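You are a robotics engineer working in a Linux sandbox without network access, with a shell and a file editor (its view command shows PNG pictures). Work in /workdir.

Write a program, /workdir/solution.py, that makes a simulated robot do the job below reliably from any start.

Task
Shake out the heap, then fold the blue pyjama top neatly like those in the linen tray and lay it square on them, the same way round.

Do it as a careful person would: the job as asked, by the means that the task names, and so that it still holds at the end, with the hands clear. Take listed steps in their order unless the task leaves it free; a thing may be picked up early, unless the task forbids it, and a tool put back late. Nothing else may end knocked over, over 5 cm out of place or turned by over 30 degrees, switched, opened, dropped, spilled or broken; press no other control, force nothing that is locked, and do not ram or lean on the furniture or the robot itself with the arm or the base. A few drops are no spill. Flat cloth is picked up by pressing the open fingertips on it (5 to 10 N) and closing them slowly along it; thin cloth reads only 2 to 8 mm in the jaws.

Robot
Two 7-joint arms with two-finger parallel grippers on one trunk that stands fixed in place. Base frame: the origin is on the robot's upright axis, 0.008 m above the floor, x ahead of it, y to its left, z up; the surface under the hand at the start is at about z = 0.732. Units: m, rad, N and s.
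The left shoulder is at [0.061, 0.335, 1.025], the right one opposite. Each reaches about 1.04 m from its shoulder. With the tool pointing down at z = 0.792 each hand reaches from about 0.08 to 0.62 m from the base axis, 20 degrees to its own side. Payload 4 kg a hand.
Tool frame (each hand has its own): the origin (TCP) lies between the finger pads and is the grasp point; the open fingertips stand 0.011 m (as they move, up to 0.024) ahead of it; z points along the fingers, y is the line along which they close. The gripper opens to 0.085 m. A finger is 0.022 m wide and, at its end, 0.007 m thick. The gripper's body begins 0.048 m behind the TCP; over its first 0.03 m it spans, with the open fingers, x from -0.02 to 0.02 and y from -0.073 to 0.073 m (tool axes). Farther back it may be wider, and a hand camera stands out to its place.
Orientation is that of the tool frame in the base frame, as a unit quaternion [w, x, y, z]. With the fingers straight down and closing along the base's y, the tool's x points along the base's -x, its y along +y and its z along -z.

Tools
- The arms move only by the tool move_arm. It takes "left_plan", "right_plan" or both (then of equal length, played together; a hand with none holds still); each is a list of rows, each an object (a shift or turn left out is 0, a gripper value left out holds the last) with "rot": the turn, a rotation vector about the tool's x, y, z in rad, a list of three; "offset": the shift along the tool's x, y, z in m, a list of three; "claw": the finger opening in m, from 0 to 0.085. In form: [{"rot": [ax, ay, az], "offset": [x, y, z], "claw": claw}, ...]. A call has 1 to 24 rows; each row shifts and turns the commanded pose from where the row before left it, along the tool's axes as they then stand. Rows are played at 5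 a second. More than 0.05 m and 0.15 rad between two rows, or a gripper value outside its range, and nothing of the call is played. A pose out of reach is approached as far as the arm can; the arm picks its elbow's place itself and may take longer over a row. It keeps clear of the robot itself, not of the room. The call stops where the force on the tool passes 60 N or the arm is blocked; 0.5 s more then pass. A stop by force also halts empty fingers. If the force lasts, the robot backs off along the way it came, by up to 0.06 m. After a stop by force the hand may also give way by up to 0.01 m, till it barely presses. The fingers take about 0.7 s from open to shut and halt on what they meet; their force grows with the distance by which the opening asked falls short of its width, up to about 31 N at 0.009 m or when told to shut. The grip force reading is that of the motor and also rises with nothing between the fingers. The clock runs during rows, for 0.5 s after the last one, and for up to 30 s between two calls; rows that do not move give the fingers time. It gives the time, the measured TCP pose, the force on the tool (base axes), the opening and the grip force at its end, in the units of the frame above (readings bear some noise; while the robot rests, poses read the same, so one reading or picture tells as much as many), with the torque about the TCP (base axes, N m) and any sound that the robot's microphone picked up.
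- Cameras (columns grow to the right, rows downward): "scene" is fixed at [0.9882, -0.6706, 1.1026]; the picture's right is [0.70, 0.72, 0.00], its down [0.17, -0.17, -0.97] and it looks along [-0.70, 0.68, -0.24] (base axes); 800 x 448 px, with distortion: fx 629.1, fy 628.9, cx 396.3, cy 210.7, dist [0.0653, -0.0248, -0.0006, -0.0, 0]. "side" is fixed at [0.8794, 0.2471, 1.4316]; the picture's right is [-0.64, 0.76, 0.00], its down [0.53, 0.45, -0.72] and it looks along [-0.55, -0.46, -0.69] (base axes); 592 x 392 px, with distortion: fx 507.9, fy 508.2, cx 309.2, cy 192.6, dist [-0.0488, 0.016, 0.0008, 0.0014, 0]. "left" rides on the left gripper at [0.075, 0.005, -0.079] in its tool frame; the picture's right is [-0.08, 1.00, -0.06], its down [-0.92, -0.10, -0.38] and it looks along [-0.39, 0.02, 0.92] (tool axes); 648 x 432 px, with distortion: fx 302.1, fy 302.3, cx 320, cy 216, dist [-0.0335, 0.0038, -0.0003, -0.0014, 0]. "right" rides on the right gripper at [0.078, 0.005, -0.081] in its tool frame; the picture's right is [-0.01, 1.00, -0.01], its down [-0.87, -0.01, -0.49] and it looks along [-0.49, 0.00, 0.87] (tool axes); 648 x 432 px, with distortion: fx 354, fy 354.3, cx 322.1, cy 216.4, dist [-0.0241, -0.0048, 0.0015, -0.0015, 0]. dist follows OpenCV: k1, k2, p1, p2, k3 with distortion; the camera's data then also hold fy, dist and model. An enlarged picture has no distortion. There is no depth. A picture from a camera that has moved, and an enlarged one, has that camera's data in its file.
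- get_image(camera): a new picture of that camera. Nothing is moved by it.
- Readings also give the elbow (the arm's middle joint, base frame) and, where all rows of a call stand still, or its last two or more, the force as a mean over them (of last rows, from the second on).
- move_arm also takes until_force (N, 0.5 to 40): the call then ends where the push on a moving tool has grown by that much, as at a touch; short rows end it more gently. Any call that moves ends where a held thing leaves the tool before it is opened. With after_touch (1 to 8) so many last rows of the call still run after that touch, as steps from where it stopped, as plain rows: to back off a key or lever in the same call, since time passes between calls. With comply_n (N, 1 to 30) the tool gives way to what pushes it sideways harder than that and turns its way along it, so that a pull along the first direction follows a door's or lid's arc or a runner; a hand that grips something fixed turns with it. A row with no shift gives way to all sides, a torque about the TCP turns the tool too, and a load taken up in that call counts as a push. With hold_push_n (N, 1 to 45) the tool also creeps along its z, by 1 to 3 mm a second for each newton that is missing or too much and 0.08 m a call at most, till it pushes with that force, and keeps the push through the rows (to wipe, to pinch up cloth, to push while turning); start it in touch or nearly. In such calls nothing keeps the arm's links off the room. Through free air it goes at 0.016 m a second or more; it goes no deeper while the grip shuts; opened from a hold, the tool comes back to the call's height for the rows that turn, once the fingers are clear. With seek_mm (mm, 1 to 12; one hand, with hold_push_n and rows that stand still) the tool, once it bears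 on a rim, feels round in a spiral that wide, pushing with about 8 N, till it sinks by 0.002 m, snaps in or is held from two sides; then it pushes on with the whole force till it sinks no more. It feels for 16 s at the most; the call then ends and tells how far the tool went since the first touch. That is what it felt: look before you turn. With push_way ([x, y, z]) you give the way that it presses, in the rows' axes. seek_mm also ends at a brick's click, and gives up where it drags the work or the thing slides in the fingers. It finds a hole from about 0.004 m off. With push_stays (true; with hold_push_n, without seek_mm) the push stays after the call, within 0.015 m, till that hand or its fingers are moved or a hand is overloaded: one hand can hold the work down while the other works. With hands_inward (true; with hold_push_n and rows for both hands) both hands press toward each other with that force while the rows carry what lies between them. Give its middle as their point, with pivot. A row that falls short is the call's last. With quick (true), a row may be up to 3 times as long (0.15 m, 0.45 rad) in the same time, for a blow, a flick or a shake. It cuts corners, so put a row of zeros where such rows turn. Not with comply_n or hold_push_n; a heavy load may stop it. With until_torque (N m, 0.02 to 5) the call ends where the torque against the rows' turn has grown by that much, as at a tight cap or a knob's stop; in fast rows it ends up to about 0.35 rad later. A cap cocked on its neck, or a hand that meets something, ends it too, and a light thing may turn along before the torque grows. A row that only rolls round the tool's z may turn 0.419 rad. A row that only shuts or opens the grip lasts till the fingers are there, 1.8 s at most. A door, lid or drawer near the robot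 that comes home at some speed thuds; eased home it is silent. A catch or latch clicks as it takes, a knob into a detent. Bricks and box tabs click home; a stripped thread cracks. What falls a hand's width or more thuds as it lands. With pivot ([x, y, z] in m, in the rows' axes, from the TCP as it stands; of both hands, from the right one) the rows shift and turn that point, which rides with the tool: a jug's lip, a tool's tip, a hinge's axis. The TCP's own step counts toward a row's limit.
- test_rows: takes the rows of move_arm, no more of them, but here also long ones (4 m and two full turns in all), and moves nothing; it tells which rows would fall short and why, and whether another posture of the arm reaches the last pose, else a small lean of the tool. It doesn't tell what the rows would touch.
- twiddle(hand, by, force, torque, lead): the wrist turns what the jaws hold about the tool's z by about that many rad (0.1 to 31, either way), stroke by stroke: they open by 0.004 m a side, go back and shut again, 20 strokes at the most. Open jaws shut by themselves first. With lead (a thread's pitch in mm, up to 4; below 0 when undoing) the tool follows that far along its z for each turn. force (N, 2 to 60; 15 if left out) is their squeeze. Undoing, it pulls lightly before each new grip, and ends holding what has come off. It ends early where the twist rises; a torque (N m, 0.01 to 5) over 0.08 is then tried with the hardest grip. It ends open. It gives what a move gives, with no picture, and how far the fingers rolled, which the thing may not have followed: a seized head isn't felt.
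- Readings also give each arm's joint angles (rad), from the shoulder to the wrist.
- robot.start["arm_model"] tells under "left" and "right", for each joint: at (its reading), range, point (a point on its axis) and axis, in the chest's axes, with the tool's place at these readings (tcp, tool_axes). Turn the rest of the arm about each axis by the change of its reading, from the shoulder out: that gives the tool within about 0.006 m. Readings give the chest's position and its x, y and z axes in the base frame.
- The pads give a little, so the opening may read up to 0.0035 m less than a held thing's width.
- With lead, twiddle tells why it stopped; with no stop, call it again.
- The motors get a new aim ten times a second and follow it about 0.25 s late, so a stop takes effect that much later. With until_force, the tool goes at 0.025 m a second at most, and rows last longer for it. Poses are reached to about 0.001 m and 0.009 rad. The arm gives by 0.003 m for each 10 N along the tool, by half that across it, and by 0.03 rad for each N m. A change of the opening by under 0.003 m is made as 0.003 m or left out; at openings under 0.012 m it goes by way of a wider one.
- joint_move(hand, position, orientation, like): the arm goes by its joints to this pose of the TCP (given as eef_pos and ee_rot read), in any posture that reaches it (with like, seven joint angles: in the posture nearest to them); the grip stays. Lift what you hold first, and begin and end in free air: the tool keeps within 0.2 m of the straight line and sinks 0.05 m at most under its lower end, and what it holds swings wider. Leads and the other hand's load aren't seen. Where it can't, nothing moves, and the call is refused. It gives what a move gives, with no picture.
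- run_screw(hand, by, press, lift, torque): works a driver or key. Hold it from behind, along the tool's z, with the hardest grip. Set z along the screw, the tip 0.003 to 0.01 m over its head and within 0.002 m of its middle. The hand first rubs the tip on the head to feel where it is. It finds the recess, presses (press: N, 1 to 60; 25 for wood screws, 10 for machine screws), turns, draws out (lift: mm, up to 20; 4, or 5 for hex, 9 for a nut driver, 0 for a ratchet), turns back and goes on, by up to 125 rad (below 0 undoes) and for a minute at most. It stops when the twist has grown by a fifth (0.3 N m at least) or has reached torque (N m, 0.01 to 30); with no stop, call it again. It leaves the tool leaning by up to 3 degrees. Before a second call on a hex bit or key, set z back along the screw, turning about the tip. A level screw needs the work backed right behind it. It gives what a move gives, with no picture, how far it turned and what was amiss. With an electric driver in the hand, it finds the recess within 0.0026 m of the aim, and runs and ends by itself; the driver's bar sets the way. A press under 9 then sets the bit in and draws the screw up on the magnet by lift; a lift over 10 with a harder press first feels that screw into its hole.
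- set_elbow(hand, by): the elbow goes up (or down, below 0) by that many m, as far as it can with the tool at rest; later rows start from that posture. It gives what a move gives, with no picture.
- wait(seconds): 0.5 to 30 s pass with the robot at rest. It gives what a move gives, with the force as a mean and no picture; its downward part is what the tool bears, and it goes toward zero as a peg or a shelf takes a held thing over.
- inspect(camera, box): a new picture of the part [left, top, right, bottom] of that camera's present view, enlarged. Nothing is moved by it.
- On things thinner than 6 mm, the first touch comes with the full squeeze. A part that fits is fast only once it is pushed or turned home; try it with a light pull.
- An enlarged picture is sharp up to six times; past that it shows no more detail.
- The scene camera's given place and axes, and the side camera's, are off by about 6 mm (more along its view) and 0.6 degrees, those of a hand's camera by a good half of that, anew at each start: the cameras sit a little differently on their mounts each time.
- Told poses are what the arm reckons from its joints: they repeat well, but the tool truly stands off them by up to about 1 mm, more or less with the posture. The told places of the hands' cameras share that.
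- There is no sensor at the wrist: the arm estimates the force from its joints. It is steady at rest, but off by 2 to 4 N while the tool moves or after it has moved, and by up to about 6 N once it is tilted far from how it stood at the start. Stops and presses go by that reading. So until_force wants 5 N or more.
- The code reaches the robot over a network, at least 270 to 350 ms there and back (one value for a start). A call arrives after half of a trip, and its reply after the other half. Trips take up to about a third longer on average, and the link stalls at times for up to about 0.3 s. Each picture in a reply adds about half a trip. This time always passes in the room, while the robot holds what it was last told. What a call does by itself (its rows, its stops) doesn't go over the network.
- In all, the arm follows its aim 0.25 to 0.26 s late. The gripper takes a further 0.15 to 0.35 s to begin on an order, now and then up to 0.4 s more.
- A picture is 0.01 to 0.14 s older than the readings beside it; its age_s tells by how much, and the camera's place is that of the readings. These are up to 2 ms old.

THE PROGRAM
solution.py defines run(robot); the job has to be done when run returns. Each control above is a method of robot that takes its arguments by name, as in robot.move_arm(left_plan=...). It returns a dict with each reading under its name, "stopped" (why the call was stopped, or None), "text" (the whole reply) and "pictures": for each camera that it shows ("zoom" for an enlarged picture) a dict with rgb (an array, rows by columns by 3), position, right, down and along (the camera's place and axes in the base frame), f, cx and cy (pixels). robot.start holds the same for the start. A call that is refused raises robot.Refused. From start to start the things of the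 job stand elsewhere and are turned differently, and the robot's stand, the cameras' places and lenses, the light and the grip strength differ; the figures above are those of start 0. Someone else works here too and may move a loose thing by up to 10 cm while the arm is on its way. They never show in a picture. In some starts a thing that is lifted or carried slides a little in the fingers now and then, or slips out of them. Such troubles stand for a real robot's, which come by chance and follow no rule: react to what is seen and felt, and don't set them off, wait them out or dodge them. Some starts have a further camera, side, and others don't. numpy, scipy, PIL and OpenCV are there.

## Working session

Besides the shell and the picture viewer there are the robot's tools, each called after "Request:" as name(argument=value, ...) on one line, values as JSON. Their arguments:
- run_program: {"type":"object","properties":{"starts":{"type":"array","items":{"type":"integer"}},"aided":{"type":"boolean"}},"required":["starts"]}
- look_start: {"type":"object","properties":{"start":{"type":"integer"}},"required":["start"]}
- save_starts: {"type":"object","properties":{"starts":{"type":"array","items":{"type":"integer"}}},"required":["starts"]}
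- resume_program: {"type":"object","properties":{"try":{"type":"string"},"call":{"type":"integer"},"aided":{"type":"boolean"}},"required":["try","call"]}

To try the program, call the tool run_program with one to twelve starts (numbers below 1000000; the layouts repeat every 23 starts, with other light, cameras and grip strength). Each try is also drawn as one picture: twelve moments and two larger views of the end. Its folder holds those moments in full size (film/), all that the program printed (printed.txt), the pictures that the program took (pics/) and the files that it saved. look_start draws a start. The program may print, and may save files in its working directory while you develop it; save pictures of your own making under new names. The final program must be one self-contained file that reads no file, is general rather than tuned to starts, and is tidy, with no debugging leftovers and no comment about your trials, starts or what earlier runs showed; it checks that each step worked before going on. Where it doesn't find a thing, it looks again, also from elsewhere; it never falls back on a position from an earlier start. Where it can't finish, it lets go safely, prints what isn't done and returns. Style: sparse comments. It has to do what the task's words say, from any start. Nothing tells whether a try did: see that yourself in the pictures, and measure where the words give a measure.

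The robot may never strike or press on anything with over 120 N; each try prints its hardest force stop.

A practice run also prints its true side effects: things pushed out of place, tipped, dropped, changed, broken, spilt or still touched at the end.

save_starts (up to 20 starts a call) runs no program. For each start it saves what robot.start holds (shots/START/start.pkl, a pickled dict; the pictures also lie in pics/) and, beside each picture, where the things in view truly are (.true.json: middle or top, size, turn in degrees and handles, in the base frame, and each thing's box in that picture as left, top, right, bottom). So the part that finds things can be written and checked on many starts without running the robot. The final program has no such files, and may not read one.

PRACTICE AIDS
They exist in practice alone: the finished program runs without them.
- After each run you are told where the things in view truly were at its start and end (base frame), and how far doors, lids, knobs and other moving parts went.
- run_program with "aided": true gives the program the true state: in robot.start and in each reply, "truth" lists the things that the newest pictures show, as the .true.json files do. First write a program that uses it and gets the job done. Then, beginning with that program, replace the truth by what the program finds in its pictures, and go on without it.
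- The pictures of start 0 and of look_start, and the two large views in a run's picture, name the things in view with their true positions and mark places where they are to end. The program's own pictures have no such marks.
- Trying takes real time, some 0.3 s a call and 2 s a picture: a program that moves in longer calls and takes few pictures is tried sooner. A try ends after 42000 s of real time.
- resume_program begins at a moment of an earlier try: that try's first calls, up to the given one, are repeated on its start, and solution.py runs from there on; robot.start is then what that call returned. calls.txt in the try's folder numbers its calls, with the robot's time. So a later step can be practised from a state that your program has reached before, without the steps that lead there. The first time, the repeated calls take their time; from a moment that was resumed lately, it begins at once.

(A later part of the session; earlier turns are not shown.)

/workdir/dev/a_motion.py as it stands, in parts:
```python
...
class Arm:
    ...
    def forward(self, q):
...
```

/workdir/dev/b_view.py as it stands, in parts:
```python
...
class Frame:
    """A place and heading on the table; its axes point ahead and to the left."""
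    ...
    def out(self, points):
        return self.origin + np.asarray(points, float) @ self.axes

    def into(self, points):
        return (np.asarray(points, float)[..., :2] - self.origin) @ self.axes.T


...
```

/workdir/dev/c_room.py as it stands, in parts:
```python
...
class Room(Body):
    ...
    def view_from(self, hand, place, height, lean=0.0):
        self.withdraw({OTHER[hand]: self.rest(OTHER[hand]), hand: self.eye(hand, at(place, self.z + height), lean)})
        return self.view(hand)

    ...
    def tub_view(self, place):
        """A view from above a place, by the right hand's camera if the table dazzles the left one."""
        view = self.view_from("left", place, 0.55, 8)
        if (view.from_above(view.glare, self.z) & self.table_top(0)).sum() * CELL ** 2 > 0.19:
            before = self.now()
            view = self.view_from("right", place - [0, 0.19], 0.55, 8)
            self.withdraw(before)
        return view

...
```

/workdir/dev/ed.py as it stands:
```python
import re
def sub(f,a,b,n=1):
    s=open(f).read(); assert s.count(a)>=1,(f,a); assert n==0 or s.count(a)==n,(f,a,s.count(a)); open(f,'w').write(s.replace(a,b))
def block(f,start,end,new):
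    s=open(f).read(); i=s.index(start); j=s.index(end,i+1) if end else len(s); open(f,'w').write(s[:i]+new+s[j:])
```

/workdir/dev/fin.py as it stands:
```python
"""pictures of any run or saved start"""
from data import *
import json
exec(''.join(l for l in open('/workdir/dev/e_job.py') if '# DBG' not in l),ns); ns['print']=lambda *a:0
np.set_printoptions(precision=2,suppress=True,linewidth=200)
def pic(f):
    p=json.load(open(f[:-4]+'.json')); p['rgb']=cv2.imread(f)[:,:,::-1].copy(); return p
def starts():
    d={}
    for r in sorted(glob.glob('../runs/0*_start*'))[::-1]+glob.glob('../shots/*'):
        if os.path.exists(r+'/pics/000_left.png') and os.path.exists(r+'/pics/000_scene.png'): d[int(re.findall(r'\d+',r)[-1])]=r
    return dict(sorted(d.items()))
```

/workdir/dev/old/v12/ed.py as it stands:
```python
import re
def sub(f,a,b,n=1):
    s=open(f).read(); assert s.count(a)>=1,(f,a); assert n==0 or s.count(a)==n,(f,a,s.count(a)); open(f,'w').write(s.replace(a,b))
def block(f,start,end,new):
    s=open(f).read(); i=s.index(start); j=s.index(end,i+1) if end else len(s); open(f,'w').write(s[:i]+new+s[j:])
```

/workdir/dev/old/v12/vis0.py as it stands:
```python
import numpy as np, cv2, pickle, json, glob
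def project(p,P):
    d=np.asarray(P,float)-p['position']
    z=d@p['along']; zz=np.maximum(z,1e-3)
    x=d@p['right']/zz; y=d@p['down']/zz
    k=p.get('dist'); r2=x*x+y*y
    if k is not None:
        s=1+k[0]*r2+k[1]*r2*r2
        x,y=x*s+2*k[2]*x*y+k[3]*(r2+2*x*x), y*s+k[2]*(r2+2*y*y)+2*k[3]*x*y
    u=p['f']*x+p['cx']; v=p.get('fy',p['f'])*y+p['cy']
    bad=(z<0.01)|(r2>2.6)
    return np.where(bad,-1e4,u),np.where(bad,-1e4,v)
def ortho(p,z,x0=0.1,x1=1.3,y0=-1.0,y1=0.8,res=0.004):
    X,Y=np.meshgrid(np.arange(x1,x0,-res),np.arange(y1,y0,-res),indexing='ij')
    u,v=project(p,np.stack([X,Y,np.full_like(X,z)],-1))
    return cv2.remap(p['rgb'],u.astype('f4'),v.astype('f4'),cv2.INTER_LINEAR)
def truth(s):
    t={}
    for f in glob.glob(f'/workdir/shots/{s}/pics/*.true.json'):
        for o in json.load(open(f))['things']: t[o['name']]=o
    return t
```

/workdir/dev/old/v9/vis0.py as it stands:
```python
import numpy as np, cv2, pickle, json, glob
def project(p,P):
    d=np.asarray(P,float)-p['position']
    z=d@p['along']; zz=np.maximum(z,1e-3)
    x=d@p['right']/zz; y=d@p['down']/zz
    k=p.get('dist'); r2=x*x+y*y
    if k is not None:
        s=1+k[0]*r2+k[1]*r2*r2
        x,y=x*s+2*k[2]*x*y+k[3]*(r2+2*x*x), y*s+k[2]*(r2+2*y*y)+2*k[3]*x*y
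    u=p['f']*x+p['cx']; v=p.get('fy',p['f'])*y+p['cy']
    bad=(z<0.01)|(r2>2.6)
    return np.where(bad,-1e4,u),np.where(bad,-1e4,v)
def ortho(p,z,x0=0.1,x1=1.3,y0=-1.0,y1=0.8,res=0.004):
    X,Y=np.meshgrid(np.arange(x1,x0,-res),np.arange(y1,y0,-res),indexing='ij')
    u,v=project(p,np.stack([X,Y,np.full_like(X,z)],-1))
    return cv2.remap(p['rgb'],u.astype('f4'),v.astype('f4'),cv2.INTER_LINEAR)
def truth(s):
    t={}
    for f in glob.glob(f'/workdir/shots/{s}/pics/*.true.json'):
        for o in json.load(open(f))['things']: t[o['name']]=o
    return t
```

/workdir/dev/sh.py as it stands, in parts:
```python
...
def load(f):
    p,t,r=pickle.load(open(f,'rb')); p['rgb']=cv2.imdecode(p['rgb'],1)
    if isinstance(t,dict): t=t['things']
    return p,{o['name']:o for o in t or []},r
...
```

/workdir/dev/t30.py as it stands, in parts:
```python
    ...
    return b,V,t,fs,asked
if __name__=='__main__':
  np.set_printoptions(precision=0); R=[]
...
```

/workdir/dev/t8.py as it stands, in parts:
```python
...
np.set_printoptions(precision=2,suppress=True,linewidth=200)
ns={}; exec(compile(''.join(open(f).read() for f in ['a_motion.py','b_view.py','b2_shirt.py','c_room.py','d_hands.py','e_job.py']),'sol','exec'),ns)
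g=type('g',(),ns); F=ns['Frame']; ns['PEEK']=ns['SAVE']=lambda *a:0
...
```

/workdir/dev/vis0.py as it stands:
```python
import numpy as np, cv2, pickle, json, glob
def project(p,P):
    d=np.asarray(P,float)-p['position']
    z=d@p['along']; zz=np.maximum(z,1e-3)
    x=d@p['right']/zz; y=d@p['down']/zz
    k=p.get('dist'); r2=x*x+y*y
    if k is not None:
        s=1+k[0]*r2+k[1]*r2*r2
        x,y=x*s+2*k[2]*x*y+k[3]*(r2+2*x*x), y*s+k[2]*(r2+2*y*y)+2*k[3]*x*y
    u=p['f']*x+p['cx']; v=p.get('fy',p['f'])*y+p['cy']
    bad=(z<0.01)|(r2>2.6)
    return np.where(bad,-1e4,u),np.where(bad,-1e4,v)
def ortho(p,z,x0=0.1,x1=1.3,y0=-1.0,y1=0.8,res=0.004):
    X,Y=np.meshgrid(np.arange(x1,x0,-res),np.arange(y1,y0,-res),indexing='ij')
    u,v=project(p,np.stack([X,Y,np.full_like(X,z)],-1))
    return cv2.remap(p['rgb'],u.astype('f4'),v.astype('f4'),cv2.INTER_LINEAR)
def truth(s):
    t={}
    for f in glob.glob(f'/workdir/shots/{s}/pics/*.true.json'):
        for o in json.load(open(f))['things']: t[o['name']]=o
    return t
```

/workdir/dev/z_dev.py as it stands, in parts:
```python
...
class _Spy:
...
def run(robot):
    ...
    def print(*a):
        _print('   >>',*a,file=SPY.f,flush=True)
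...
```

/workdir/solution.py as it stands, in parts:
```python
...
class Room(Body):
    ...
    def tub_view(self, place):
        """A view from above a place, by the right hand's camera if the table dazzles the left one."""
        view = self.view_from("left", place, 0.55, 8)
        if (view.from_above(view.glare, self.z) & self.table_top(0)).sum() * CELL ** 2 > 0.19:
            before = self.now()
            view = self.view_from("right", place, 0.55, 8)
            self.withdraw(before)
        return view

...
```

View /workdir/view/a.jpg

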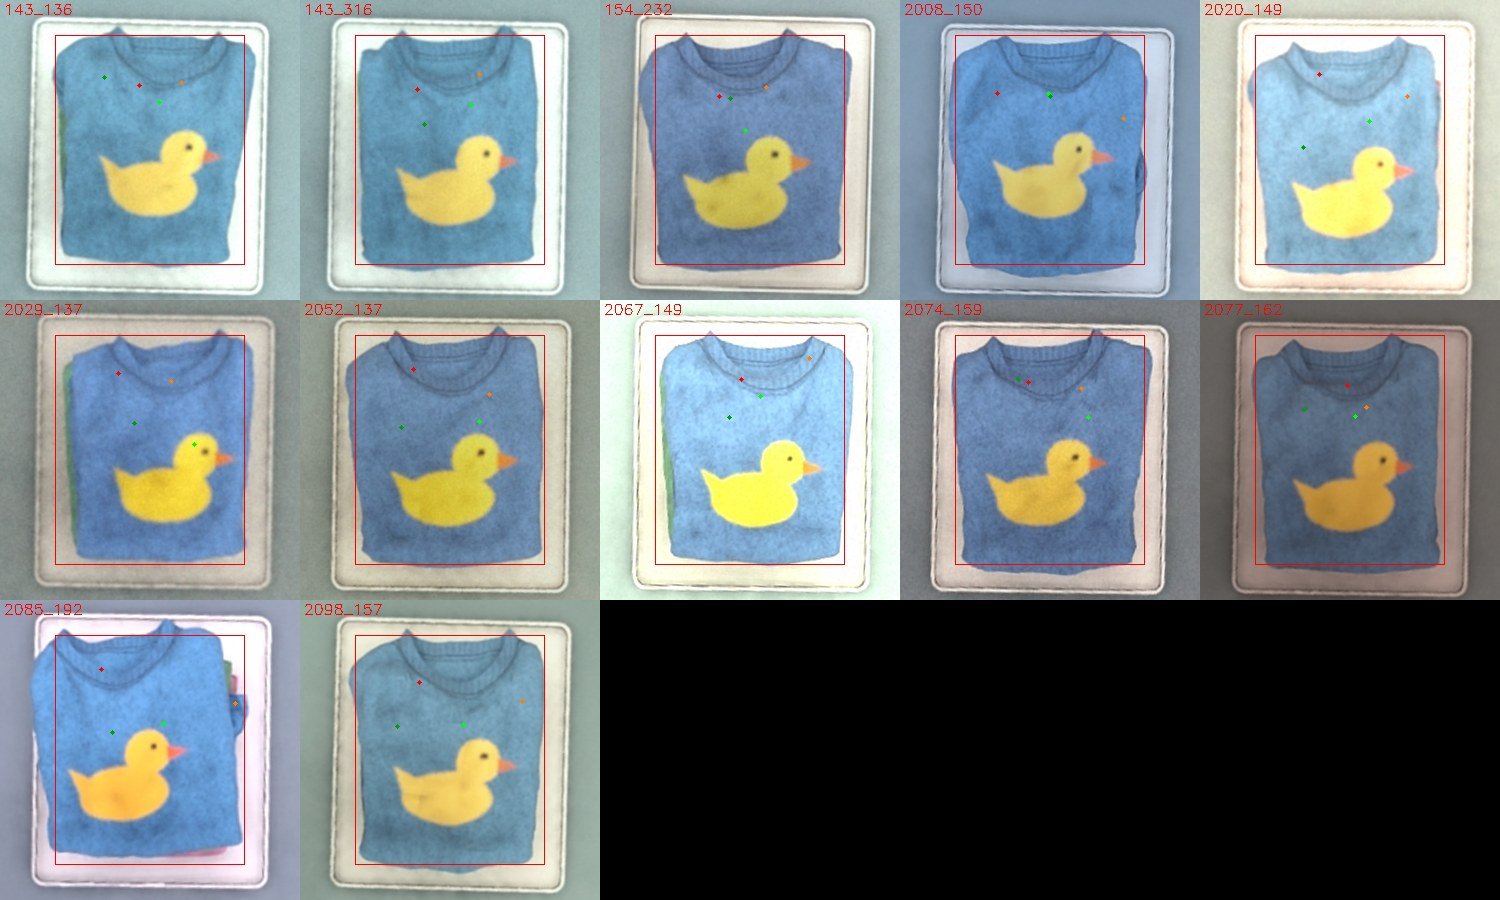

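```bash
cd /workdir/dev; python3 - <<'E'
from ed import *
sub('c_room.py','view = self.view_from("right", place, 0.55, 8)','view = self.view_from("right", place - [0, 0.19], 0.55, 8)')
E
grep -E '>>' ../runs/045_start2085/log.txt | cut -c1-140; grep -n -A14 '>> strip' ../runs/045_start2085/log.txt | sed -E 's/ q\[[^]]*\]//g; s/ ey[-0-9.]+//g' | cut -c1-230; ls ../runs/045_start2085/shot_1[3-9]*right*
```

```text
   >> tub [0.797 0.292] 22.5 [0.253 0.323]
   >> tub [1.003 0.264] 3.0 [0.208 0.323]
   >> fit [0.051 0.718 0.074]
   >> fit [0.035 0.874 0.087]
   >> print share 0.0 1.0 -62.46508215055037
   >> fit [0.004 1.001 0.003]
   >> fit [0.006 1.011 0.003]
   >> fit [0.005 1.015 0.007]
   >> rumple [-0.015 -0.015 -0.026 -0.007]
   >> edge [ 0.003  0.005  0.005 -0.001]
   >> edge [-0.003  0.015  0.     0.   ]
   >> Trying again: a side was not folded straight
   >> fit [0.013 0.933 0.011]
   >> fit [0.006 1.01  0.006]
   >> rumple [-0.011 -0.014 -0.021 -0.004]
   >> edge [-0.     0.005  0.007  0.002]
   >> edge [-0.003  0.003  0.009  0.002]
   >> tray [ 0.641 -0.366] -1.840673860264746 [0.305 0.265] [ 0.634 -0.25 ]
   >> tray [ 0.635 -0.246] -1.840673860264746 [0.305 0.265] [ 0.634 -0.25 ]
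   >> strip [0.441 0.193] 3.0 0.8936058155747021 0.04249999999999998 0.04384291676168128
   >> untidy [ 0.6    0.841 -0.2    0.279  0.4    1.119 -0.17   0.434  0.849  0.527  0.807  0.132]
   >> Trying again: the top does not lie neatly on the pile
   >> Not done: the top does not lie neatly folded on the pile
   >> tray [ 0.635 -0.246] -1.9276308577137604 [0.306 0.266] [ 0.641 -0.366]
   >> tray [ 0.641 -0.36 ] -1.9276308577137604 [0.306 0.265] [ 0.641 -0.366]
   >> tub [1.002 0.265] 3.0 [0.208 0.323]
   >> tub [0.797 0.288] 22.0 [0.253 0.323]
186:   >> strip [0.441 0.193] 3.0 0.8936058155747021 0.04249999999999998 0.04384291676168128
187-#164 [5348s] t=462.0 move_arm left_plan=10 right_plan=10 quick=True | L [0.623 0.131 0.774] F[-0.4 -0.9  1.7] w54.7 | R [0.629 0.006 0.775] F[ 0.8 -0.5 -0.6] w55.1
188-#165 [5549s] t=471.2 move_arm left_plan=8 right_plan=8 hold_push_n=8 push_way=[0.09541545959920579, -0.0025372748999166494, 0.9954343033593697] | L [0.624 0.131 0.772] F[-1.8  0.6  9. ] w7.1 | R [0.632 0.008 0.772] F[ 0.  -0.7
189-#166 [5614s] t=474.9 move_arm left_plan=13 right_plan=13 | L [0.618 0.137 1.036] F[-1.9 -3.5 -3. ] w6.5 | R [0.626 0.002 1.034] F[-0.8  0.2  0.2] w6.5
190-#167 [5723s] t=480.7 move_arm left_plan=24 right_plan=24 | L [ 0.628 -0.174  0.908] F[-0.1 -1.6 -2.8] w6.5 | R [ 0.628 -0.307  0.909] F[0.  0.2 0. ] w6.5
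191-#168 [5768s] t=482.7 move_arm left_plan=6 right_plan=6 | L [ 0.537 -0.173  0.836] F[-0.9 -4.  -0.7] w6.5 | R [ 0.537 -0.31   0.835] F[-0.3  2.1  1.4] w6.5
192-#169 [5808s] t=485.8 move_arm left_plan=8 right_plan=8 | L [ 0.475 -0.173  0.907] F[-1.3 -1.8 -2.3] w32.3 | R [ 0.474 -0.31   0.907] F[-0.6  0.8 -1. ] w32.3
193-#170 [5812s] t=489.7 move_arm left_plan=5 right_plan=5 quick=True | L [0.479 0.294 1.218] F[-0.1 -0.8 -0.2] w85.3 | R [ 0.499 -0.374  1.221] F[ 0.2 -1.4  0.6] w85.3
194-      !! the left upper arm leant on something, up to 54 N
195-      !! hardest press of base, trunk or arm so far: 38 N
196-      !! stopped in row 5 (left hand): the arm was blocked (upper arm on something outside); the commanded pose is now the measured one
197-#171 [5815s] t=494.0 joint_move hand=left | L [0.478 0.324 1.242] F[-0.7 -4.4 -1.5] w85.3
198-      !! hardest press of base, trunk or arm so far: 38 N
199-#172 [5818s] t=497.8 joint_move hand=right | R [ 0.5   -0.38   1.243] F[-0.5  0.3  0.3] w85.3
200-      !! hardest press of base, trunk or arm so far: 38 N
../runs/045_start2085/shot_133_right.pkl
../runs/045_start2085/shot_141_right.pkl
../runs/045_start2085/shot_144_right.pkl
../runs/045_start2085/shot_146_right.pkl
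../runs/045_start2085/shot_148_right.pkl
../runs/045_start2085/shot_154_right.pkl
../runs/045_start2085/shot_156_right.pkl
../runs/045_start2085/shot_158_right.pkl
../runs/045_start2085/shot_163_right.pkl
../runs/045_start2085/shot_192_right.pkl
../runs/045_start2085/shot_196_right.pkl
```

```bash
cd /workdir/dev; grep -H -B1 -E 'leant|blocked' ../runs/0{14,15,17,18,23,24,37,44,45}_*/log.txt | grep -E 'leant|blocked' | cut -c1-200; echo; cat ../runs/0{24,37,45}_*/log.txt | grep '!!' | sed -E 's/[-0-9.]+/N/g' | cut -c1-130 | sort | uniq -c | sort -rn | head -20; grep -E '^#1(6[4-9]|7[01]) ' ../runs/045_start2085/log.txt | sed -E 's/push_way=\[[^]]*\]//; s/ F\[[^]]*\]//g' | cut -c1-260
```

```text
../runs/015_start10/log.txt:      !! the left upper arm leant on something, up to 44 N
../runs/015_start10/log.txt:      !! stopped in row 5 (left hand): the arm was blocked (upper arm on something outside); the commanded pose is now the measured one
../runs/015_start10/log.txt:      !! the left upper arm leant on something, up to 9 N
../runs/015_start13/log.txt:      !! the left upper arm leant on something, up to 24 N
../runs/015_start13/log.txt:      !! stopped in row 5 (left hand): the arm was blocked (upper arm on something outside); the commanded pose is now the measured one
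../runs/017_start13/log.txt:      !! the left upper arm leant on something, up to 64 N
../runs/017_start13/log.txt:      !! stopped in row 5 (left hand): the arm was blocked (upper arm on something outside); the commanded pose is now the measured one
../runs/024_start124/log.txt:      !! stopped in row 4 (left hand): the arm was blocked; the commanded pose is now the measured one
../runs/024_start33/log.txt:      !! the left upper arm leant on something, up to 22 N
../runs/024_start33/log.txt:      !! stopped in row 5 (left hand): the arm was blocked (upper arm on something outside); the commanded pose is now the measured one
../runs/024_start33/log.txt:      !! the left upper arm leant on something, up to 11 N
../runs/024_start59/log.txt:      !! the left upper arm leant on something, up to 17 N
../runs/024_start59/log.txt:      !! stopped in row 5 (left hand): the arm was blocked (upper arm on something outside); the commanded pose is now the measured one
../runs/024_start59/log.txt:      !! the left upper arm leant on something, up to 4 N
../runs/024_start77777/log.txt:      !! stopped in row 4 (left hand): the arm was blocked; the commanded pose is now the measured one
../runs/024_start84/log.txt:      !! the left upper arm leant on something, up to 30 N
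../runs/024_start84/log.txt:      !! stopped in row 5 (left hand): the arm was blocked (upper arm on something outside); the commanded pose is now the measured one
../runs/024_start84/log.txt:      !! the left upper arm leant on something, up to 12 N
../runs/024_start87/log.txt:      !! stopped in row 4 (left hand): the arm was blocked; the commanded pose is now the measured one
../runs/024_start87/log.txt:      !! stopped in row 4 (left hand): the arm was blocked; the commanded pose is now the measured one
../runs/037_start52/log.txt:      !! the left upper arm leant on something, up to 33 N
../runs/037_start52/log.txt:      !! stopped in row 5 (left hand): the arm was blocked (upper arm on something outside); the commanded pose is now the measured one
../runs/037_start52/log.txt:      !! the left upper arm leant on something, up to 15 N
../runs/037_start52/log.txt:      !! the left upper arm leant on something, up to 42 N
../runs/037_start52/log.txt:      !! stopped in row 5 (left hand): the arm was blocked (upper arm on something outside); the commanded pose is now the measured one
../runs/037_start52/log.txt:      !! the left upper arm leant on something, up to 11 N
../runs/037_start60/log.txt:      !! stopped in row 4 (left hand): the arm was blocked; the commanded pose is now the measured one
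../runs/037_start61/log.txt:      !! the left upper arm leant on something, up to 56 N
../runs/037_start61/log.txt:      !! stopped in row 5 (left hand): the arm was blocked (upper arm on something outside); the commanded pose is now the measured one
../runs/037_start63/log.txt:      !! stopped in row 4 (left hand): the arm was blocked; the commanded pose is now the measured one
../runs/044_start154/log.txt:      !! stopped in row 4 (left hand): the arm was blocked; the commanded pose is now the measured one
../runs/044_start2098/log.txt:      !! stopped in row 4 (left hand): the arm was blocked; the commanded pose is now the measured one
../runs/045_start2085/log.txt:      !! the left upper arm leant on something, up to 54 N
../runs/045_start2085/log.txt:      !! stopped in row 5 (left hand): the arm was blocked (upper arm on something outside); the commanded pose is now the measured one

    339       !! stopped in row N (right hand): the force on the tool changed by as much as was asked; the commanded pose now lies on the 
     67       !! stopped in row N (left hand): the force on the tool changed by as much as was asked; the commanded pose now lies on the r
     57       !! hardest press of base, trunk or arm so far: N N
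     12       !! the left upper arm leant on something, up to N N
      7       !! stopped in row N (left hand): the arm was blocked (upper arm on something outside); the commanded pose is now the measure
      6       !! stopped in row N (left hand): the arm was blocked; the commanded pose is now the measured one
      1       !! right hand out of reach, approached as far as the arm can: row N (row N: the arm can't take that pose from this posture; 
      1       !! left hand out of reach, approached as far as the arm can: row N (row N: the arm can't take that pose from this posture; s
#164 [5348s] t=462.0 move_arm left_plan=10 right_plan=10 quick=True | L [0.623 0.131 0.774] w54.7 ey0.17 q[ 0.5  1.   0.4  1.3 -0.4  0.9 -1.6] | R [0.629 0.006 0.775] w55.1 ey-0.13 q[ 0.6  1.1  0.3  1.  -0.4  1.1 -1.8]
#165 [5549s] t=471.2 move_arm left_plan=8 right_plan=8 hold_push_n=8  | L [0.624 0.131 0.772] w7.1 ey0.17 q[ 0.5  1.   0.4  1.3 -0.4  0.9 -1.6] | R [0.632 0.008 0.772] w6.8 ey-0.13 q[ 0.6  1.1  0.3  1.  -0.4  1.1 -1.8]
#166 [5614s] t=474.9 move_arm left_plan=13 right_plan=13 | L [0.618 0.137 1.036] w6.5 ey0.29 q[ 0.2  0.4  0.2  1.5 -0.6  1.  -1.5] | R [0.626 0.002 1.034] w6.5 ey-0.25 q[ 0.4  0.5  0.1  1.3 -0.6  0.9 -1.6]
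#167 [5723s] t=480.7 move_arm left_plan=24 right_plan=24 | L [ 0.628 -0.174  0.908] w6.5 ey0.08 q[ 0.9  0.9  0.4  1.2 -0.4  0.6 -2.1] | R [ 0.628 -0.307  0.909] w6.5 ey-0.38 q[-0.2  0.6  0.   1.7 -0.8  0.7 -0.8]
#168 [5768s] t=482.7 move_arm left_plan=6 right_plan=6 | L [ 0.537 -0.173  0.836] w6.5 ey0.02 q[ 1.2  1.   0.5  1.2 -0.2  0.8 -2.3] | R [ 0.537 -0.31   0.835] w6.5 ey-0.34 q[-0.   0.5  0.   2.1 -0.8  0.3 -0.8]
#169 [5808s] t=485.8 move_arm left_plan=8 right_plan=8 | L [ 0.475 -0.173  0.907] w32.3 ey0.04 q[ 1.3  0.8  0.6  1.3 -0.2  0.9 -2.4] | R [ 0.474 -0.31   0.907] w32.3 ey-0.33 q[ 0.1  0.2  0.2  2.2 -0.6  0.4 -1. ]
#170 [5812s] t=489.7 move_arm left_plan=5 right_plan=5 quick=True | L [0.479 0.294 1.218] w85.3 ey0.41 q[ 1.3 -0.2  0.9  1.5  0.4  1.3 -0.5] | R [ 0.499 -0.374  1.221] w85.3 ey-0.37 q[ 0.9 -0.1  0.9  1.5  0.1  1.2 -0.1]
#171 [5815s] t=494.0 joint_move hand=left | L [0.478 0.324 1.242] w85.3 ey0.34 q[ 0.1 -0.1  0.   1.5  0.   1.3 -0. ]
```

```bash
cd /workdir/dev; cat mock.py; python3 - <<'E'
import re,glob,pickle,numpy as np
R=[]
for f in glob.glob('../runs/0[234][457]_*/log.txt'):
    try: room=pickle.load(open(f.replace('log.txt','room.pkl'),'rb'))
    except Exception: continue
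    o,h=room['corner']; n=np.array([-np.sin(np.radians(h)),np.cos(np.radians(h))])
    for l in open(f):
        m=re.search(r'\| L \[([^]]*)\].*?ey([-\d.]+) q\[([^]]*)\]',l)
        if m: R.append((float((o-[.2,float(m[2])])@n),f[8:-8],l.split(' |')[0][:70],m[1],m[2],m[3]))
R.sort()
for r in R[:14]: print('%.3f'%r[0],*r[1:])
print(len(R))
E
```

```text
"""Kinematic stand-in for the robot: renders a flat scene; catches code errors and reach problems."""
import numpy as np, cv2, pickle, sys
from scipy.spatial.transform import Rotation
import vis0
class Mock:
    class Refused(Exception): pass
    def __init__(s,ns,start,corner):
        s.ns=ns; s.start=pickle.load(open(f'/workdir/shots/{start}/start.pkl','rb')); s.things=vis0.truth(start)
        s.arms={h:ns['Arm'](s.start,h) for h in ns['HANDS']}; s.q={h:np.array(s.start[h+'_joint angles']) for h in s.arms}
        s.w={h:0.085 for h in s.arms}; s.t=0; s.start['stopped']=None
    def state(s,stopped=None):
        r={'stopped':stopped,'time':s.t,'text':''}
        for h,a in s.arms.items():
            p,R,P,_=a.forward(s.q[h])
            r.update({h+'_eef_pos':p,h+'_ee_rot':np.roll(Rotation.from_matrix(R).as_quat(),1),h+'_width':max(s.w[h],.003),h+'_joint angles':s.q[h],h+'_contact_force':[0,0,0],h+'_elbow':P[3]})
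        return r
    def joint_move(s,hand,position,orientation,like):
        s.q[hand]=np.array(like); return s.state()
    def get_image(s,camera): return {'pictures':{camera:s.start['pictures'][camera]},'stopped':None}
    def move_arm(s,**k):
        for h,a in s.arms.items():
            p,R,_,_=a.forward(s.q[h]); plan=k.get(h+'_plan',[]); assert len(plan)<=24
            for row in plan:
                m=3 if k.get('quick') else 1
                assert np.linalg.norm(row['offset'])<=.05*m and np.linalg.norm(row['rot'])<=.15*m,row
                p=p+R@row['offset'];R=R@s.ns['turn'](row['rot']); s.q[h],e=a.solve(s.q[h],p,R); s.w[h]=row.get('claw',s.w[h])
        s.t+=0.9+0.2*max(len(k.get(h+'_plan',[])) for h in s.arms)
        return s.state()
ROOMS=list(range(8,20))
def make(ns,cls,st):
    m=Mock(ns,st,None); b=ns[cls](m); F=ns['Frame']; R=pickle.load(open(f'/workdir/runs/009_start{st}/room.pkl','rb'))
    b.corner=F(*R['corner']); b.depth=.8
    p=R['pile']; b.z=R['z']; b.pile=ns['Pile'](F(p[0],p[1]),p[2],p[3])
    for h,y in (('right',-.25),('left',.2)): b.unwind(h,*b.eye(h,[.56,y,1.45],12)[:2])
    b.find_lane(); b.silhouette=lambda *a:1; b.view=lambda h:None; b.look(); return b
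0.044 037_start52 #120 [3348s] t=338.6 move_arm left_plan=5 right_plan=5 quick=True 0.497 0.202 1.176 0.44 -0.8  0.4 -1.7  1.5  0.7  1.3 -1.2
0.044 037_start52 #241 [7232s] t=693.1 move_arm left_plan=5 right_plan=5 quick=True 0.498 0.215 1.18  0.44 -0.9  0.3 -1.7  1.5  0.7  1.3 -1.1
0.062 024_start84 #165 [4239s] t=478.3 move_arm left_plan=5 right_plan=5 quick=True 0.482 0.317 1.235 0.42  1.3 -0.2  0.9  1.5  0.4  1.3 -0.4
0.063 024_start33 #116 [2524s] t=318.1 move_arm left_plan=5 right_plan=5 quick=True 0.475 0.346 1.244 0.44  1.3 -0.3  0.9  1.5  0.4  1.3 -0.3
0.070 045_start2085 #170 [5812s] t=489.7 move_arm left_plan=5 right_plan=5 quick=True 0.479 0.294 1.218 0.41  1.3 -0.2  0.9  1.5  0.4  1.3 -0.5
0.070 024_start59 #198 [5193s] t=586.5 move_arm left_plan=5 right_plan=5 quick=True 0.443 0.376 1.228 0.45  1.  -0.3  0.8  1.6  0.4  1.3 -0.2
0.082 037_start57 #125 [4914s] t=389.4 move_arm left_plan=7 right_plan=7 0.817 0.143 0.839 0.37 -0.1  1.3 -1.1  0.7  0.9  1.1 -0.4
0.082 045_start2020 #127 [4260s] t=366.9 move_arm left_plan=5 right_plan=5 quick=True 0.485 0.295 1.24  0.38  1.  -0.1  0.7  1.5  0.2  1.3 -0.3
0.088 045_start154 #87 [3275s] t=263.9 move_arm left_plan=4 right_plan=4 0.442 0.215 0.866 0.41 -0.3  0.5 -0.9  2.1  0.7  0.6  1.3
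0.092 037_start57 #126 [4915s] t=391.3 move_arm left_plan=2 right_plan=2 0.817 0.142 0.919 0.36 -0.   1.2 -1.1  0.6  0.8  1.3 -0.3
0.092 045_start2020 #69 [2362s] t=203.6 move_arm left_plan=4 right_plan=4 0.416 0.188 0.868 0.37 -0.2  0.4 -0.7  2.1  0.6  0.6  1.5
0.092 037_start61 #143 [4214s] t=376.2 move_arm left_plan=5 right_plan=5 quick=True 0.489 0.329 1.232 0.41  1.3 -0.2  1.   1.5  0.3  1.3 -0.3
0.096 037_start77 #234 [8588s] t=738.4 move_arm left_plan=4 right_plan=4 0.441 0.202 0.859 0.39 -0.3  0.5 -0.8  2.1  0.7  0.6  1.3
0.097 037_start51 #116 [3170s] t=310.6 move_arm left_plan=5 right_plan=5 quick=True 0.504 0.31  1.248 0.38  1.2 -0.1  1.   1.4  0.2  1.3 -0.2
4613
```

```bash
cd /workdir/dev; sed -n '168,171p' ../runs/045_start2085/calls.txt | cut -c1-400; cat > t34.py <<'E'
"""elbow against wall, from dev logs"""
from fin import *
st=pickle.load(open('/workdir/shots/8/start.pkl','rb')); arm=ns['Arm'](st,'left')
def calls(run):
    room=pickle.load(open(run+'/room.pkl','rb')); C=Frame(*room['corner']); out=[]
    for l in open(run+'/log.txt'):
        m=re.search(r'\| L \[([^]]*)\].*?ey([-\d.]+) q\[([^]]*)\]',l)
        if m:
            q=np.array(m[3].split(),float); p=np.array(m[1].split(),float); e=arm.forward(q)[2][3]; e[1]=float(m[2])
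            out.append(dict(run=run[8:],head=l.split(' |')[0].split(' push_way')[0],q=q,p=p,e=e,gap=-C.into(e)[1],note='',C=C,prev=out[-1] if out else None))
        elif out and ('leant' in l or 'blocked' in l): out[-1]['note']+=l.strip()[3:60]+'; '
    return out
if __name__=='__main__':
    A=[c for r in sys.argv[1:] if os.path.exists(r+'/room.pkl') for c in calls(r)]
    for c in sorted(A,key=lambda c:c['gap']-(1 if c['note'] else 0))[:int(os.environ.get('N',30))]:
        print('%.3f'%c['gap'],c['run'],re.sub(r'\[.*t=\S+|_plan|left|right','',c['head']),c['prev'] and c['prev']['p'],c['p'],c['e'],c['prev'] and c['prev']['q'],c['q'],c['note'][-28:])
E
python3 t34.py ../runs/0{24,37,44,45}_*
```

```text
168 482.7 s move_arm
169 485.8 s move_arm
170 489.7 s move_arm
171 494.0 s joint_move
0.044 037_start52 #120  move_arm =5 =5 quick=True [ 0.49 -0.19  0.96] [0.5  0.2  1.18] [0.16 0.44 1.41] [ 0.8  0.7 -0.3  1.2  0.5  1.  -2.7] [-0.8  0.4 -1.7  1.5  0.7  1.3 -1.2] he arm was blocked (upper ; 
0.044 037_start52 #241  move_arm =5 =5 quick=True [ 0.49 -0.18  0.96] [0.5  0.21 1.18] [0.12 0.44 1.43] [ 0.8  0.7 -0.4  1.2  0.6  1.  -2.8] [-0.9  0.3 -1.7  1.5  0.7  1.3 -1.1] he arm was blocked (upper ; 
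0.045 024_start59 #198  move_arm =5 =5 quick=True [ 0.55 -0.1   0.9 ] [0.44 0.38 1.23] [0.   0.45 1.43] [ 0.8  0.7  0.2  1.5 -0.3  0.6 -1.8] [ 1.  -0.3  0.8  1.6  0.4  1.3 -0.2] he arm was blocked (upper ; 
0.054 024_start33 #116  move_arm =5 =5 quick=True [ 0.54 -0.2   0.91] [0.47 0.35 1.24] [0.04 0.44 1.43] [ 1.1  0.8  0.5  1.2 -0.3  0.8 -2.3] [ 1.3 -0.3  0.9  1.5  0.4  1.3 -0.3] he arm was blocked (upper ; 
0.054 024_start84 #165  move_arm =5 =5 quick=True [ 0.47 -0.18  0.91] [0.48 0.32 1.24] [0.05 0.42 1.44] [ 1.2  0.7  0.5  1.4 -0.3  0.7 -2.2] [ 1.3 -0.2  0.9  1.5  0.4  1.3 -0.4] he arm was blocked (upper ; 
0.062 045_start2085 #170  move_arm =5 =5 quick=True [ 0.47 -0.17  0.91] [0.48 0.29 1.22] [0.05 0.41 1.44] [ 1.3  0.8  0.6  1.3 -0.2  0.9 -2.4] [ 1.3 -0.2  0.9  1.5  0.4  1.3 -0.5] he arm was blocked (upper ; 
0.088 037_start61 #143  move_arm =5 =5 quick=True [ 0.47 -0.18  0.91] [0.49 0.33 1.23] [0.05 0.41 1.44] [ 1.2  0.7  0.5  1.4 -0.4  0.7 -2.2] [ 1.3 -0.2  1.   1.5  0.3  1.3 -0.3] he arm was blocked (upper ; 
0.133 024_start84 #166  joint_move hand= [0.48 0.32 1.24] [0.48 0.33 1.24] [0.02 0.34 1.44] [ 1.3 -0.2  0.9  1.5  0.4  1.3 -0.4] [ 0.  -0.1  0.   1.4  0.   1.3 -0. ] t on something, up to 12 N; 
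0.145 037_start52 #121  joint_move hand= [0.5  0.2  1.18] [0.5  0.31 1.23] [0.06 0.34 1.45] [-0.8  0.4 -1.7  1.5  0.7  1.3 -1.2] [ 0.  -0.  -0.   1.4  0.   1.2 -0.1] t on something, up to 15 N; 
0.145 037_start52 #242  joint_move hand= [0.5  0.21 1.18] [0.5  0.31 1.23] [0.02 0.34 1.44] [-0.9  0.3 -1.7  1.5  0.7  1.3 -1.1] [ 0.  -0.1 -0.   1.4  0.   1.2 -0.1] t on something, up to 11 N; 
0.163 024_start33 #117  joint_move hand= [0.47 0.35 1.24] [0.47 0.35 1.25] [0.02 0.33 1.44] [ 1.3 -0.3  0.9  1.5  0.4  1.3 -0.3] [-0.1 -0.1  0.   1.5 -0.   1.3  0.1] t on something, up to 11 N; 
0.171 024_start59 #199  joint_move hand= [0.44 0.38 1.23] [0.44 0.38 1.23] [-0.02  0.32  1.44] [ 1.  -0.3  0.8  1.6  0.4  1.3 -0.2] [-0.2 -0.2 -0.   1.6 -0.1  1.2  0.2] nt on something, up to 4 N; 
0.288 044_start154 #40  move_arm =4 quick=True [0.76 0.32 1.18] [0.96 0.17 0.86] [0.44 0.21 1.18] [ 0.1  0.6  0.2  0.7 -0.1  1.3  0. ] [ 0.3  1.2  0.3  0.7 -0.1  0.4 -0.3] he arm was blocked; the co; 
0.289 024_start124 #172  move_arm =4 quick=True [0.78 0.21 1.16] [0.93 0.04 0.86] [0.42 0.17 1.18] [ 0.2  0.7 -0.1  0.5  0.2  1.4 -0.2] [ 0.4  1.2  0.1  0.7  0.4  0.5 -0.6] he arm was blocked; the co; 
0.292 037_start63 #253  move_arm =4 quick=True [0.78 0.22 1.17] [0.93 0.07 0.86] [0.42 0.17 1.18] [ 0.2  0.7  0.   0.6  0.1  1.3 -0.2] [ 0.4  1.2  0.2  0.7  0.2  0.4 -0.5] he arm was blocked; the co; 
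0.303 024_start87 #187  move_arm =4 quick=True [0.75 0.2  1.18] [0.93 0.04 0.86] [0.41 0.15 1.18] [ 0.3  0.7  0.1  0.6  0.1  1.4 -0.2] [ 0.5  1.2  0.3  0.6  0.2  0.5 -0.6] he arm was blocked; the co; 
0.313 024_start77777 #192  move_arm =4 quick=True [0.81 0.26 1.17] [0.95 0.1  0.86] [0.42 0.18 1.18] [ 0.2  0.7  0.1  0.7  0.   1.1 -0.1] [ 0.4  1.2  0.2  0.6  0.1  0.5 -0.4] he arm was blocked; the co; 
0.323 024_start87 #172  move_arm =4 quick=True [0.75 0.2  1.19] [0.93 0.04 0.86] [0.42 0.13 1.13] [ 0.3  0.7  0.3  0.6 -0.1  1.4 -0.1] [ 0.5  1.3  0.4  0.6 -0.1  0.5 -0.5] he arm was blocked; the co; 
0.323 044_start2098 #49  move_arm =4 quick=True [0.75 0.25 1.19] [0.94 0.1  0.87] [0.42 0.16 1.17] [ 0.2  0.7  0.1  0.6 -0.   1.4 -0.1] [ 0.4  1.2  0.4  0.7  0.   0.5 -0.5] he arm was blocked; the co; 
0.328 037_start60 #212  move_arm =4 quick=True [0.79 0.26 1.16] [0.94 0.09 0.85] [0.42 0.16 1.17] [ 0.2  0.7  0.3  0.5 -0.2  1.4 -0.1] [ 0.4  1.2  0.4  0.7 -0.1  0.4 -0.3] he arm was blocked; the co; 
0.066 037_start57 #125  move_arm =7 =7 [0.81 0.09 0.77] [0.82 0.14 0.84] [0.46 0.37 1.14] [ 0.1  1.2 -0.3  0.7  0.1  0.9 -0.1] [-0.1  1.3 -1.1  0.7  0.9  1.1 -0.4] 
0.076 037_start57 #126  move_arm =2 =2 [0.82 0.14 0.84] [0.82 0.14 0.92] [0.45 0.36 1.18] [-0.1  1.3 -1.1  0.7  0.9  1.1 -0.4] [-0.   1.2 -1.1  0.6  0.8  1.3 -0.3] 
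0.079 045_start2020 #127  move_arm =5 =5 quick=True [ 0.52 -0.15  0.9 ] [0.48 0.29 1.24] [0.04 0.38 1.44] [ 1.1  0.7  0.4  1.4 -0.3  0.7 -1.9] [ 1.  -0.1  0.7  1.5  0.2  1.3 -0.3] 
0.088 045_start2067 #98  move_arm =4 =4 quick=True [0.42 0.16 1.31] [0.45 0.34 1.24] [-0.01  0.37  1.44] [ 0.6 -0.1 -0.1  1.2  0.3  1.5 -0.6] [ 0.4 -0.2  0.3  1.5  0.1  1.3 -0.1] 
0.089 045_start154 #87  move_arm =4 =4 [0.45 0.21 0.8 ] [0.44 0.21 0.87] [0.25 0.41 1.4 ] [-0.2  0.6 -0.6  2.1  1.   0.4  1.1] [-0.3  0.5 -0.9  2.1  0.7  0.6  1.3] 
0.091 044_start2067 #32  move_arm =3 =3 quick=True [0.43 0.17 1.31] [0.45 0.34 1.24] [-0.01  0.37  1.44] [ 0.6 -0.1 -0.1  1.2  0.3  1.5 -0.6] [ 0.4 -0.2  0.3  1.5  0.1  1.3 -0.1] 
0.092 045_start2020 #69  move_arm =4 =4 [0.42 0.18 0.8 ] [0.42 0.19 0.87] [0.22 0.37 1.41] [ 0.   0.6 -0.4  2.2  0.8  0.3  1.3] [-0.2  0.4 -0.7  2.1  0.6  0.6  1.5] 
0.092 037_start77 #234  move_arm =4 =4 [0.45 0.2  0.79] [0.44 0.2  0.86] [0.25 0.39 1.4 ] [-0.1  0.6 -0.5  2.1  0.9  0.4  1.1] [-0.3  0.5 -0.8  2.1  0.7  0.6  1.3] 
0.096 037_start51 #116  move_arm =5 =5 quick=True [ 0.48 -0.26  0.98] [0.5  0.31 1.25] [0.05 0.38 1.44] [ 1.3  0.9  0.6  0.8 -0.2  1.2 -2.7] [ 1.2 -0.1  1.   1.4  0.2  1.3 -0.2] 
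0.097 045_start2067 #13  move_arm =3 =3 quick=True [0.55 0.19 1.29] [0.45 0.34 1.24] [-0.02  0.36  1.44] [ 0.4  0.1  0.   1.2  0.3  1.2 -0.4] [ 0.3 -0.2  0.2  1.5  0.1  1.3 -0. ] 
```

```bash
cd /workdir/dev; f(){ grep -E "^#($2) " ../runs/$1/log.txt | sed -E 's/push_way=\[[^]]*\]//; s/ F\[[^]]*\]//g; s/\[[0-9]+s\] //; s/_plan//g; s/ +/ /g' | cut -c1-240; echo; }; f 037_start57 '12[0-8]'; f 045_start154 '8[3-9]'; f 037_start52 '11[5-9]|120'; python3 - <<'E'
from t34 import *
A=[c for r in glob.glob('../runs/0[234][457]_*') if os.path.exists(r+'/room.pkl') for c in calls(r)]
B=[c for c in A if c['p'][2]<1.15 or 'quick' not in c['head']]
for c in sorted(B,key=lambda c:c['gap'])[:22]: print('%.3f'%c['gap'],c['run'],re.sub(r'\[.*t=\S+|_plan|left|right','',c['head']),c['prev'] and c['prev']['p'],c['p'],c['e'],c['q'][:3])
E
```

```text
#120 t=None get_image camera=right
#121 t=372.9 move_arm left=10 right=10 quick=True | L [0.804 0.11 0.766] w45.3 ey0.24 q[ 0.2 1.2 -0.2 0.7 0.3 0.9 -0.3] | R [0.447 0.168 0.766] w45.0 ey-0.02 q[ 1.1 1. 0. 1.3 0.5 0.8 -1.6]
#122 t=376.8 move_arm left=7 right=7 hold_push_n=8 | L [0.802 0.086 0.763] w4.3 ey0.23 q[ 0.3 1.2 -0.2 0.7 0.3 0.9 -0.3] | R [0.445 0.147 0.764] w4.0 ey-0.03 q[ 1.1 0.9 0.1 1.4 0.5 0.7 -1.6]
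#123 t=379.9 move_arm left=9 right=9 | L [ 0.784 -0.028 0.897] w4.0 ey0.19 q[ 0.4 1.1 -0.2 0.6 0.2 1. -0.4] | R [0.42 0.027 0.904] w3.7 ey-0.17 q[ 0.9 0.5 -0. 1.8 0.4 0.7 -1.4]
#124 t=384.0 move_arm left=12 right=12 | L [0.809 0.09 0.774] w4.0 ey0.28 q[ 0.1 1.2 -0.3 0.7 0.1 0.9 -0.1] | R [0.442 0.152 0.773] w3.7 ey-0.00 q[ 1.1 1.1 0. 1.1 0.5 1.1 -1.5]
#125 t=389.4 move_arm left=7 right=7 | L [0.817 0.143 0.839] w20.1 ey0.37 q[-0.1 1.3 -1.1 0.7 0.9 1.1 -0.4] | R [0.449 0.204 0.838] w19.5 ey0.01 q[ 1.1 1.1 0. 0.8 0.4 1.4 -1.4]
#126 t=391.3 move_arm left=2 right=2 | L [0.817 0.142 0.919] w85.3 ey0.36 q[-0. 1.2 -1.1 0.6 0.8 1.3 -0.3] | R [0.45 0.204 0.918] w85.3 ey-0.00 q[ 1.1 1. 0. 0.7 0.4 1.5 -1.3]
#127 t=397.1 joint_move hand=left | L [0.458 0.195 1.305] w85.3 ey0.34 q[ 0.5 -0. -0. 1.1 0.2 1.6 -0.4]
#128 t=400.5 joint_move hand=right | R [ 0.441 -0.088 1.282] w85.3 ey-0.31 q[ 0.8 0.1 0. 1.2 0.4 1.5 -0.8]

#83 t=247.5 move_arm left=6 right=6 hold_push_n=8 | L [ 0.512 -0.091 0.766] w3.1 ey0.14 q[ 0.6 0.9 -0.2 1.4 0.3 0.6 -0.2] | R [ 0.791 -0.107 0.765] w2.9 ey-0.24 q[ 0.2 1.2 -0.2 0.6 0.2 1. -0.1]
#84 t=251.3 move_arm left=11 right=11 quick=True | L [0.652 0.183 1.253] w3.1 ey0.37 q[-0.2 0.5 -1. 0.8 0.6 1.5 1.8] | R [ 0.653 -0.096 1.25 ] w2.9 ey-0.26 q[ 0.4 0.5 0.1 0.7 -0.1 1.5 -1.6]
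#85 t=255.6 move_arm left=9 right=9 quick=True | L [0.649 0.177 1.258] w3.1 ey0.37 q[-0.1 0.5 -1. 0.8 0.6 1.5 1.8] | R [ 0.651 -0.088 1.258] w2.9 ey-0.25 q[ 0.4 0.5 0.1 0.7 -0.1 1.5 -1.6]
#86 t=261.6 move_arm left=21 right=21 | L [0.449 0.213 0.796] w3.1 ey0.38 q[-0.2 0.6 -0.6 2.1 1. 0.4 1.1] | R [ 0.451 -0.067 0.797] w2.9 ey-0.19 q[ 0.6 0.6 0.1 1.9 -0.1 0.4 -1.7]
#87 t=263.9 move_arm left=4 right=4 | L [0.442 0.215 0.866] w35.1 ey0.41 q[-0.3 0.5 -0.9 2.1 0.7 0.6 1.3] | R [ 0.445 -0.071 0.867] w34.8 ey-0.22 q[ 0.6 0.5 0.1 1.9 -0. 0.6 -1.8]
#88 t=266.6 move_arm left=6 right=6 quick=True | L [0.463 0.217 1.309] w85.3 ey0.19 q[-1.6 -0.3 -1.3 1.1 -0.4 1.7 0.1] | R [ 0.479 -0.069 1.284] w85.3 ey-0.30 q[ 0.5 0.2 -0.3 1.1 0.5 1.5 -0.8]
#89 t=273.6 joint_move hand=left | L [0.461 0.218 1.31 ] w85.3 ey0.34 q[ 0.2 0. -0.2 1.1 0.2 1.6 -0.4]

#115 t=325.7 move_arm right=5 quick=True | R [ 0.704 -0.305 0.849] w34.8 ey-0.29 q[ 0.1 1. 0.2 0.9 -0.2 1.2 0. ]
#116 t=328.7 move_arm right=13 until_force=7 | R [ 0.705 -0.305 0.811] w35.2 ey-0.29 q[ 0.1 1. 0.2 1. -0.2 1.2 0. ]
#117 t=329.9 move_arm right=1 quick=True | R [ 0.702 -0.305 0.847] w34.8 ey-0.30 q[ 0.1 1. 0.2 0.9 -0.2 1.2 0. ]
#118 t=331.1 move_arm right=2 quick=True | R [ 0.708 -0.213 0.85 ] w34.8 ey-0.25 q[ 0.3 1. 0.2 0.9 -0.2 1.3 -0.1]
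#119 t=335.6 move_arm left=4 right=4 | L [ 0.49 -0.186 0.96 ] w35.2 ey0.13 q[ 0.8 0.7 -0.3 1.2 0.5 1. -2.7] | R [ 0.708 -0.215 0.918] w34.8 ey-0.25 q[ 0.2 1. 0.2 0.7 -0.2 1.5 -0.1]
#120 t=338.6 move_arm left=5 right=5 quick=True | L [0.497 0.202 1.176] w84.8 ey0.44 q[-0.8 0.4 -1.7 1.5 0.7 1.3 -1.2] | R [ 0.602 -0.252 1.123] w85.2 ey-0.29 q[ 0.4 0.3 0.3 1.4 -0. 1.1 -0.1]

0.066 037_start57 #125  move_arm =7 =7 [0.81 0.09 0.77] [0.82 0.14 0.84] [0.46 0.37 1.14] [-0.1  1.3 -1.1]
0.076 037_start57 #126  move_arm =2 =2 [0.82 0.14 0.84] [0.82 0.14 0.92] [0.45 0.36 1.18] [-0.   1.2 -1.1]
0.089 045_start154 #87  move_arm =4 =4 [0.45 0.21 0.8 ] [0.44 0.21 0.87] [0.25 0.41 1.4 ] [-0.3  0.5 -0.9]
0.092 045_start2020 #69  move_arm =4 =4 [0.42 0.18 0.8 ] [0.42 0.19 0.87] [0.22 0.37 1.41] [-0.2  0.4 -0.7]
0.092 037_start77 #234  move_arm =4 =4 [0.45 0.2  0.79] [0.44 0.2  0.86] [0.25 0.39 1.4 ] [-0.3  0.5 -0.8]
0.100 045_start143 #237  move_arm =4 =4 [0.45 0.19 0.81] [0.44 0.19 0.88] [0.25 0.39 1.4 ] [-0.3  0.5 -0.8]
0.108 037_start57 #82  move_arm =9 =9 until_force=5 [0.65 0.23 1.25] [0.65 0.24 1.25] [0.26 0.34 1.39] [-0.   0.5 -0.3]
0.109 045_start2020 #71  joint_move hand= [0.44 0.19 1.3 ] [0.44 0.19 1.31] [0.03 0.35 1.44] [ 0.5 -0.1 -0. ]
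0.109 037_start77 #133  move_arm =4 [0.51 0.24 0.77] [0.5  0.25 0.84] [0.29 0.37 1.37] [-0.2  0.6 -0.5]
0.110 037_start57 #85  move_arm =4 =4 [0.48 0.26 0.78] [0.47 0.26 0.85] [0.22 0.34 1.41] [-0.   0.4 -0.3]
0.110 045_start2085 #68  move_arm =4 =4 [0.42 0.19 0.8 ] [0.42 0.19 0.87] [0.21 0.37 1.41] [-0.2  0.4 -0.8]
0.111 037_start77 #149  move_arm =9 =9 quick=True [0.45 0.2  1.3 ] [0.69 0.27 0.77] [0.41 0.36 1.25] [-0.1  1.  -0.4]
0.111 037_start77 #150  move_arm =7 =7 hold_push_n=8 [0.69 0.27 0.77] [0.7  0.26 0.76] [0.41 0.36 1.25] [-0.1  1.  -0.4]
0.112 045_start2067 #70  joint_move hand= [0.42 0.17 1.31] [0.42 0.17 1.31] [0.03 0.35 1.44] [ 0.6 -0.1 -0. ]
0.113 045_start2067 #50  joint_move hand= [0.42 0.17 1.31] [0.42 0.17 1.31] [0.03 0.35 1.44] [ 0.7 -0.1  0. ]
0.117 024_start93 #100  joint_move hand= [0.46 0.22 1.31] [0.46 0.22 1.31] [0.02 0.35 1.44] [ 0.4 -0.1 -0.1]
0.118 037_start57 #72  move_arm =9 =9 until_force=5 [0.65 0.23 1.25] [0.65 0.25 1.25] [0.26 0.33 1.39] [ 0.   0.5 -0.2]
0.119 045_start2020 #128  joint_move hand= [0.48 0.29 1.24] [0.48 0.3  1.24] [0.02 0.34 1.44] [ 0.2 -0.1  0.1]
0.119 045_start154 #86  move_arm =21 =21 [0.65 0.18 1.26] [0.45 0.21 0.8 ] [0.29 0.38 1.37] [-0.2  0.6 -0.6]
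0.120 037_start57 #230  joint_move hand= [0.51 0.26 1.23] [0.51 0.26 1.24] [0.06 0.34 1.45] [ 0.4 -0.   0.2]
0.120 037_start57 #127  joint_move hand= [0.82 0.14 0.92] [0.46 0.2  1.3 ] [0.06 0.34 1.45] [ 0.5 -0.  -0. ]
0.120 037_start57 #75  move_arm =4 =4 [0.48 0.26 0.78] [0.47 0.26 0.85] [0.22 0.33 1.41] [ 0.   0.4 -0.2]
```

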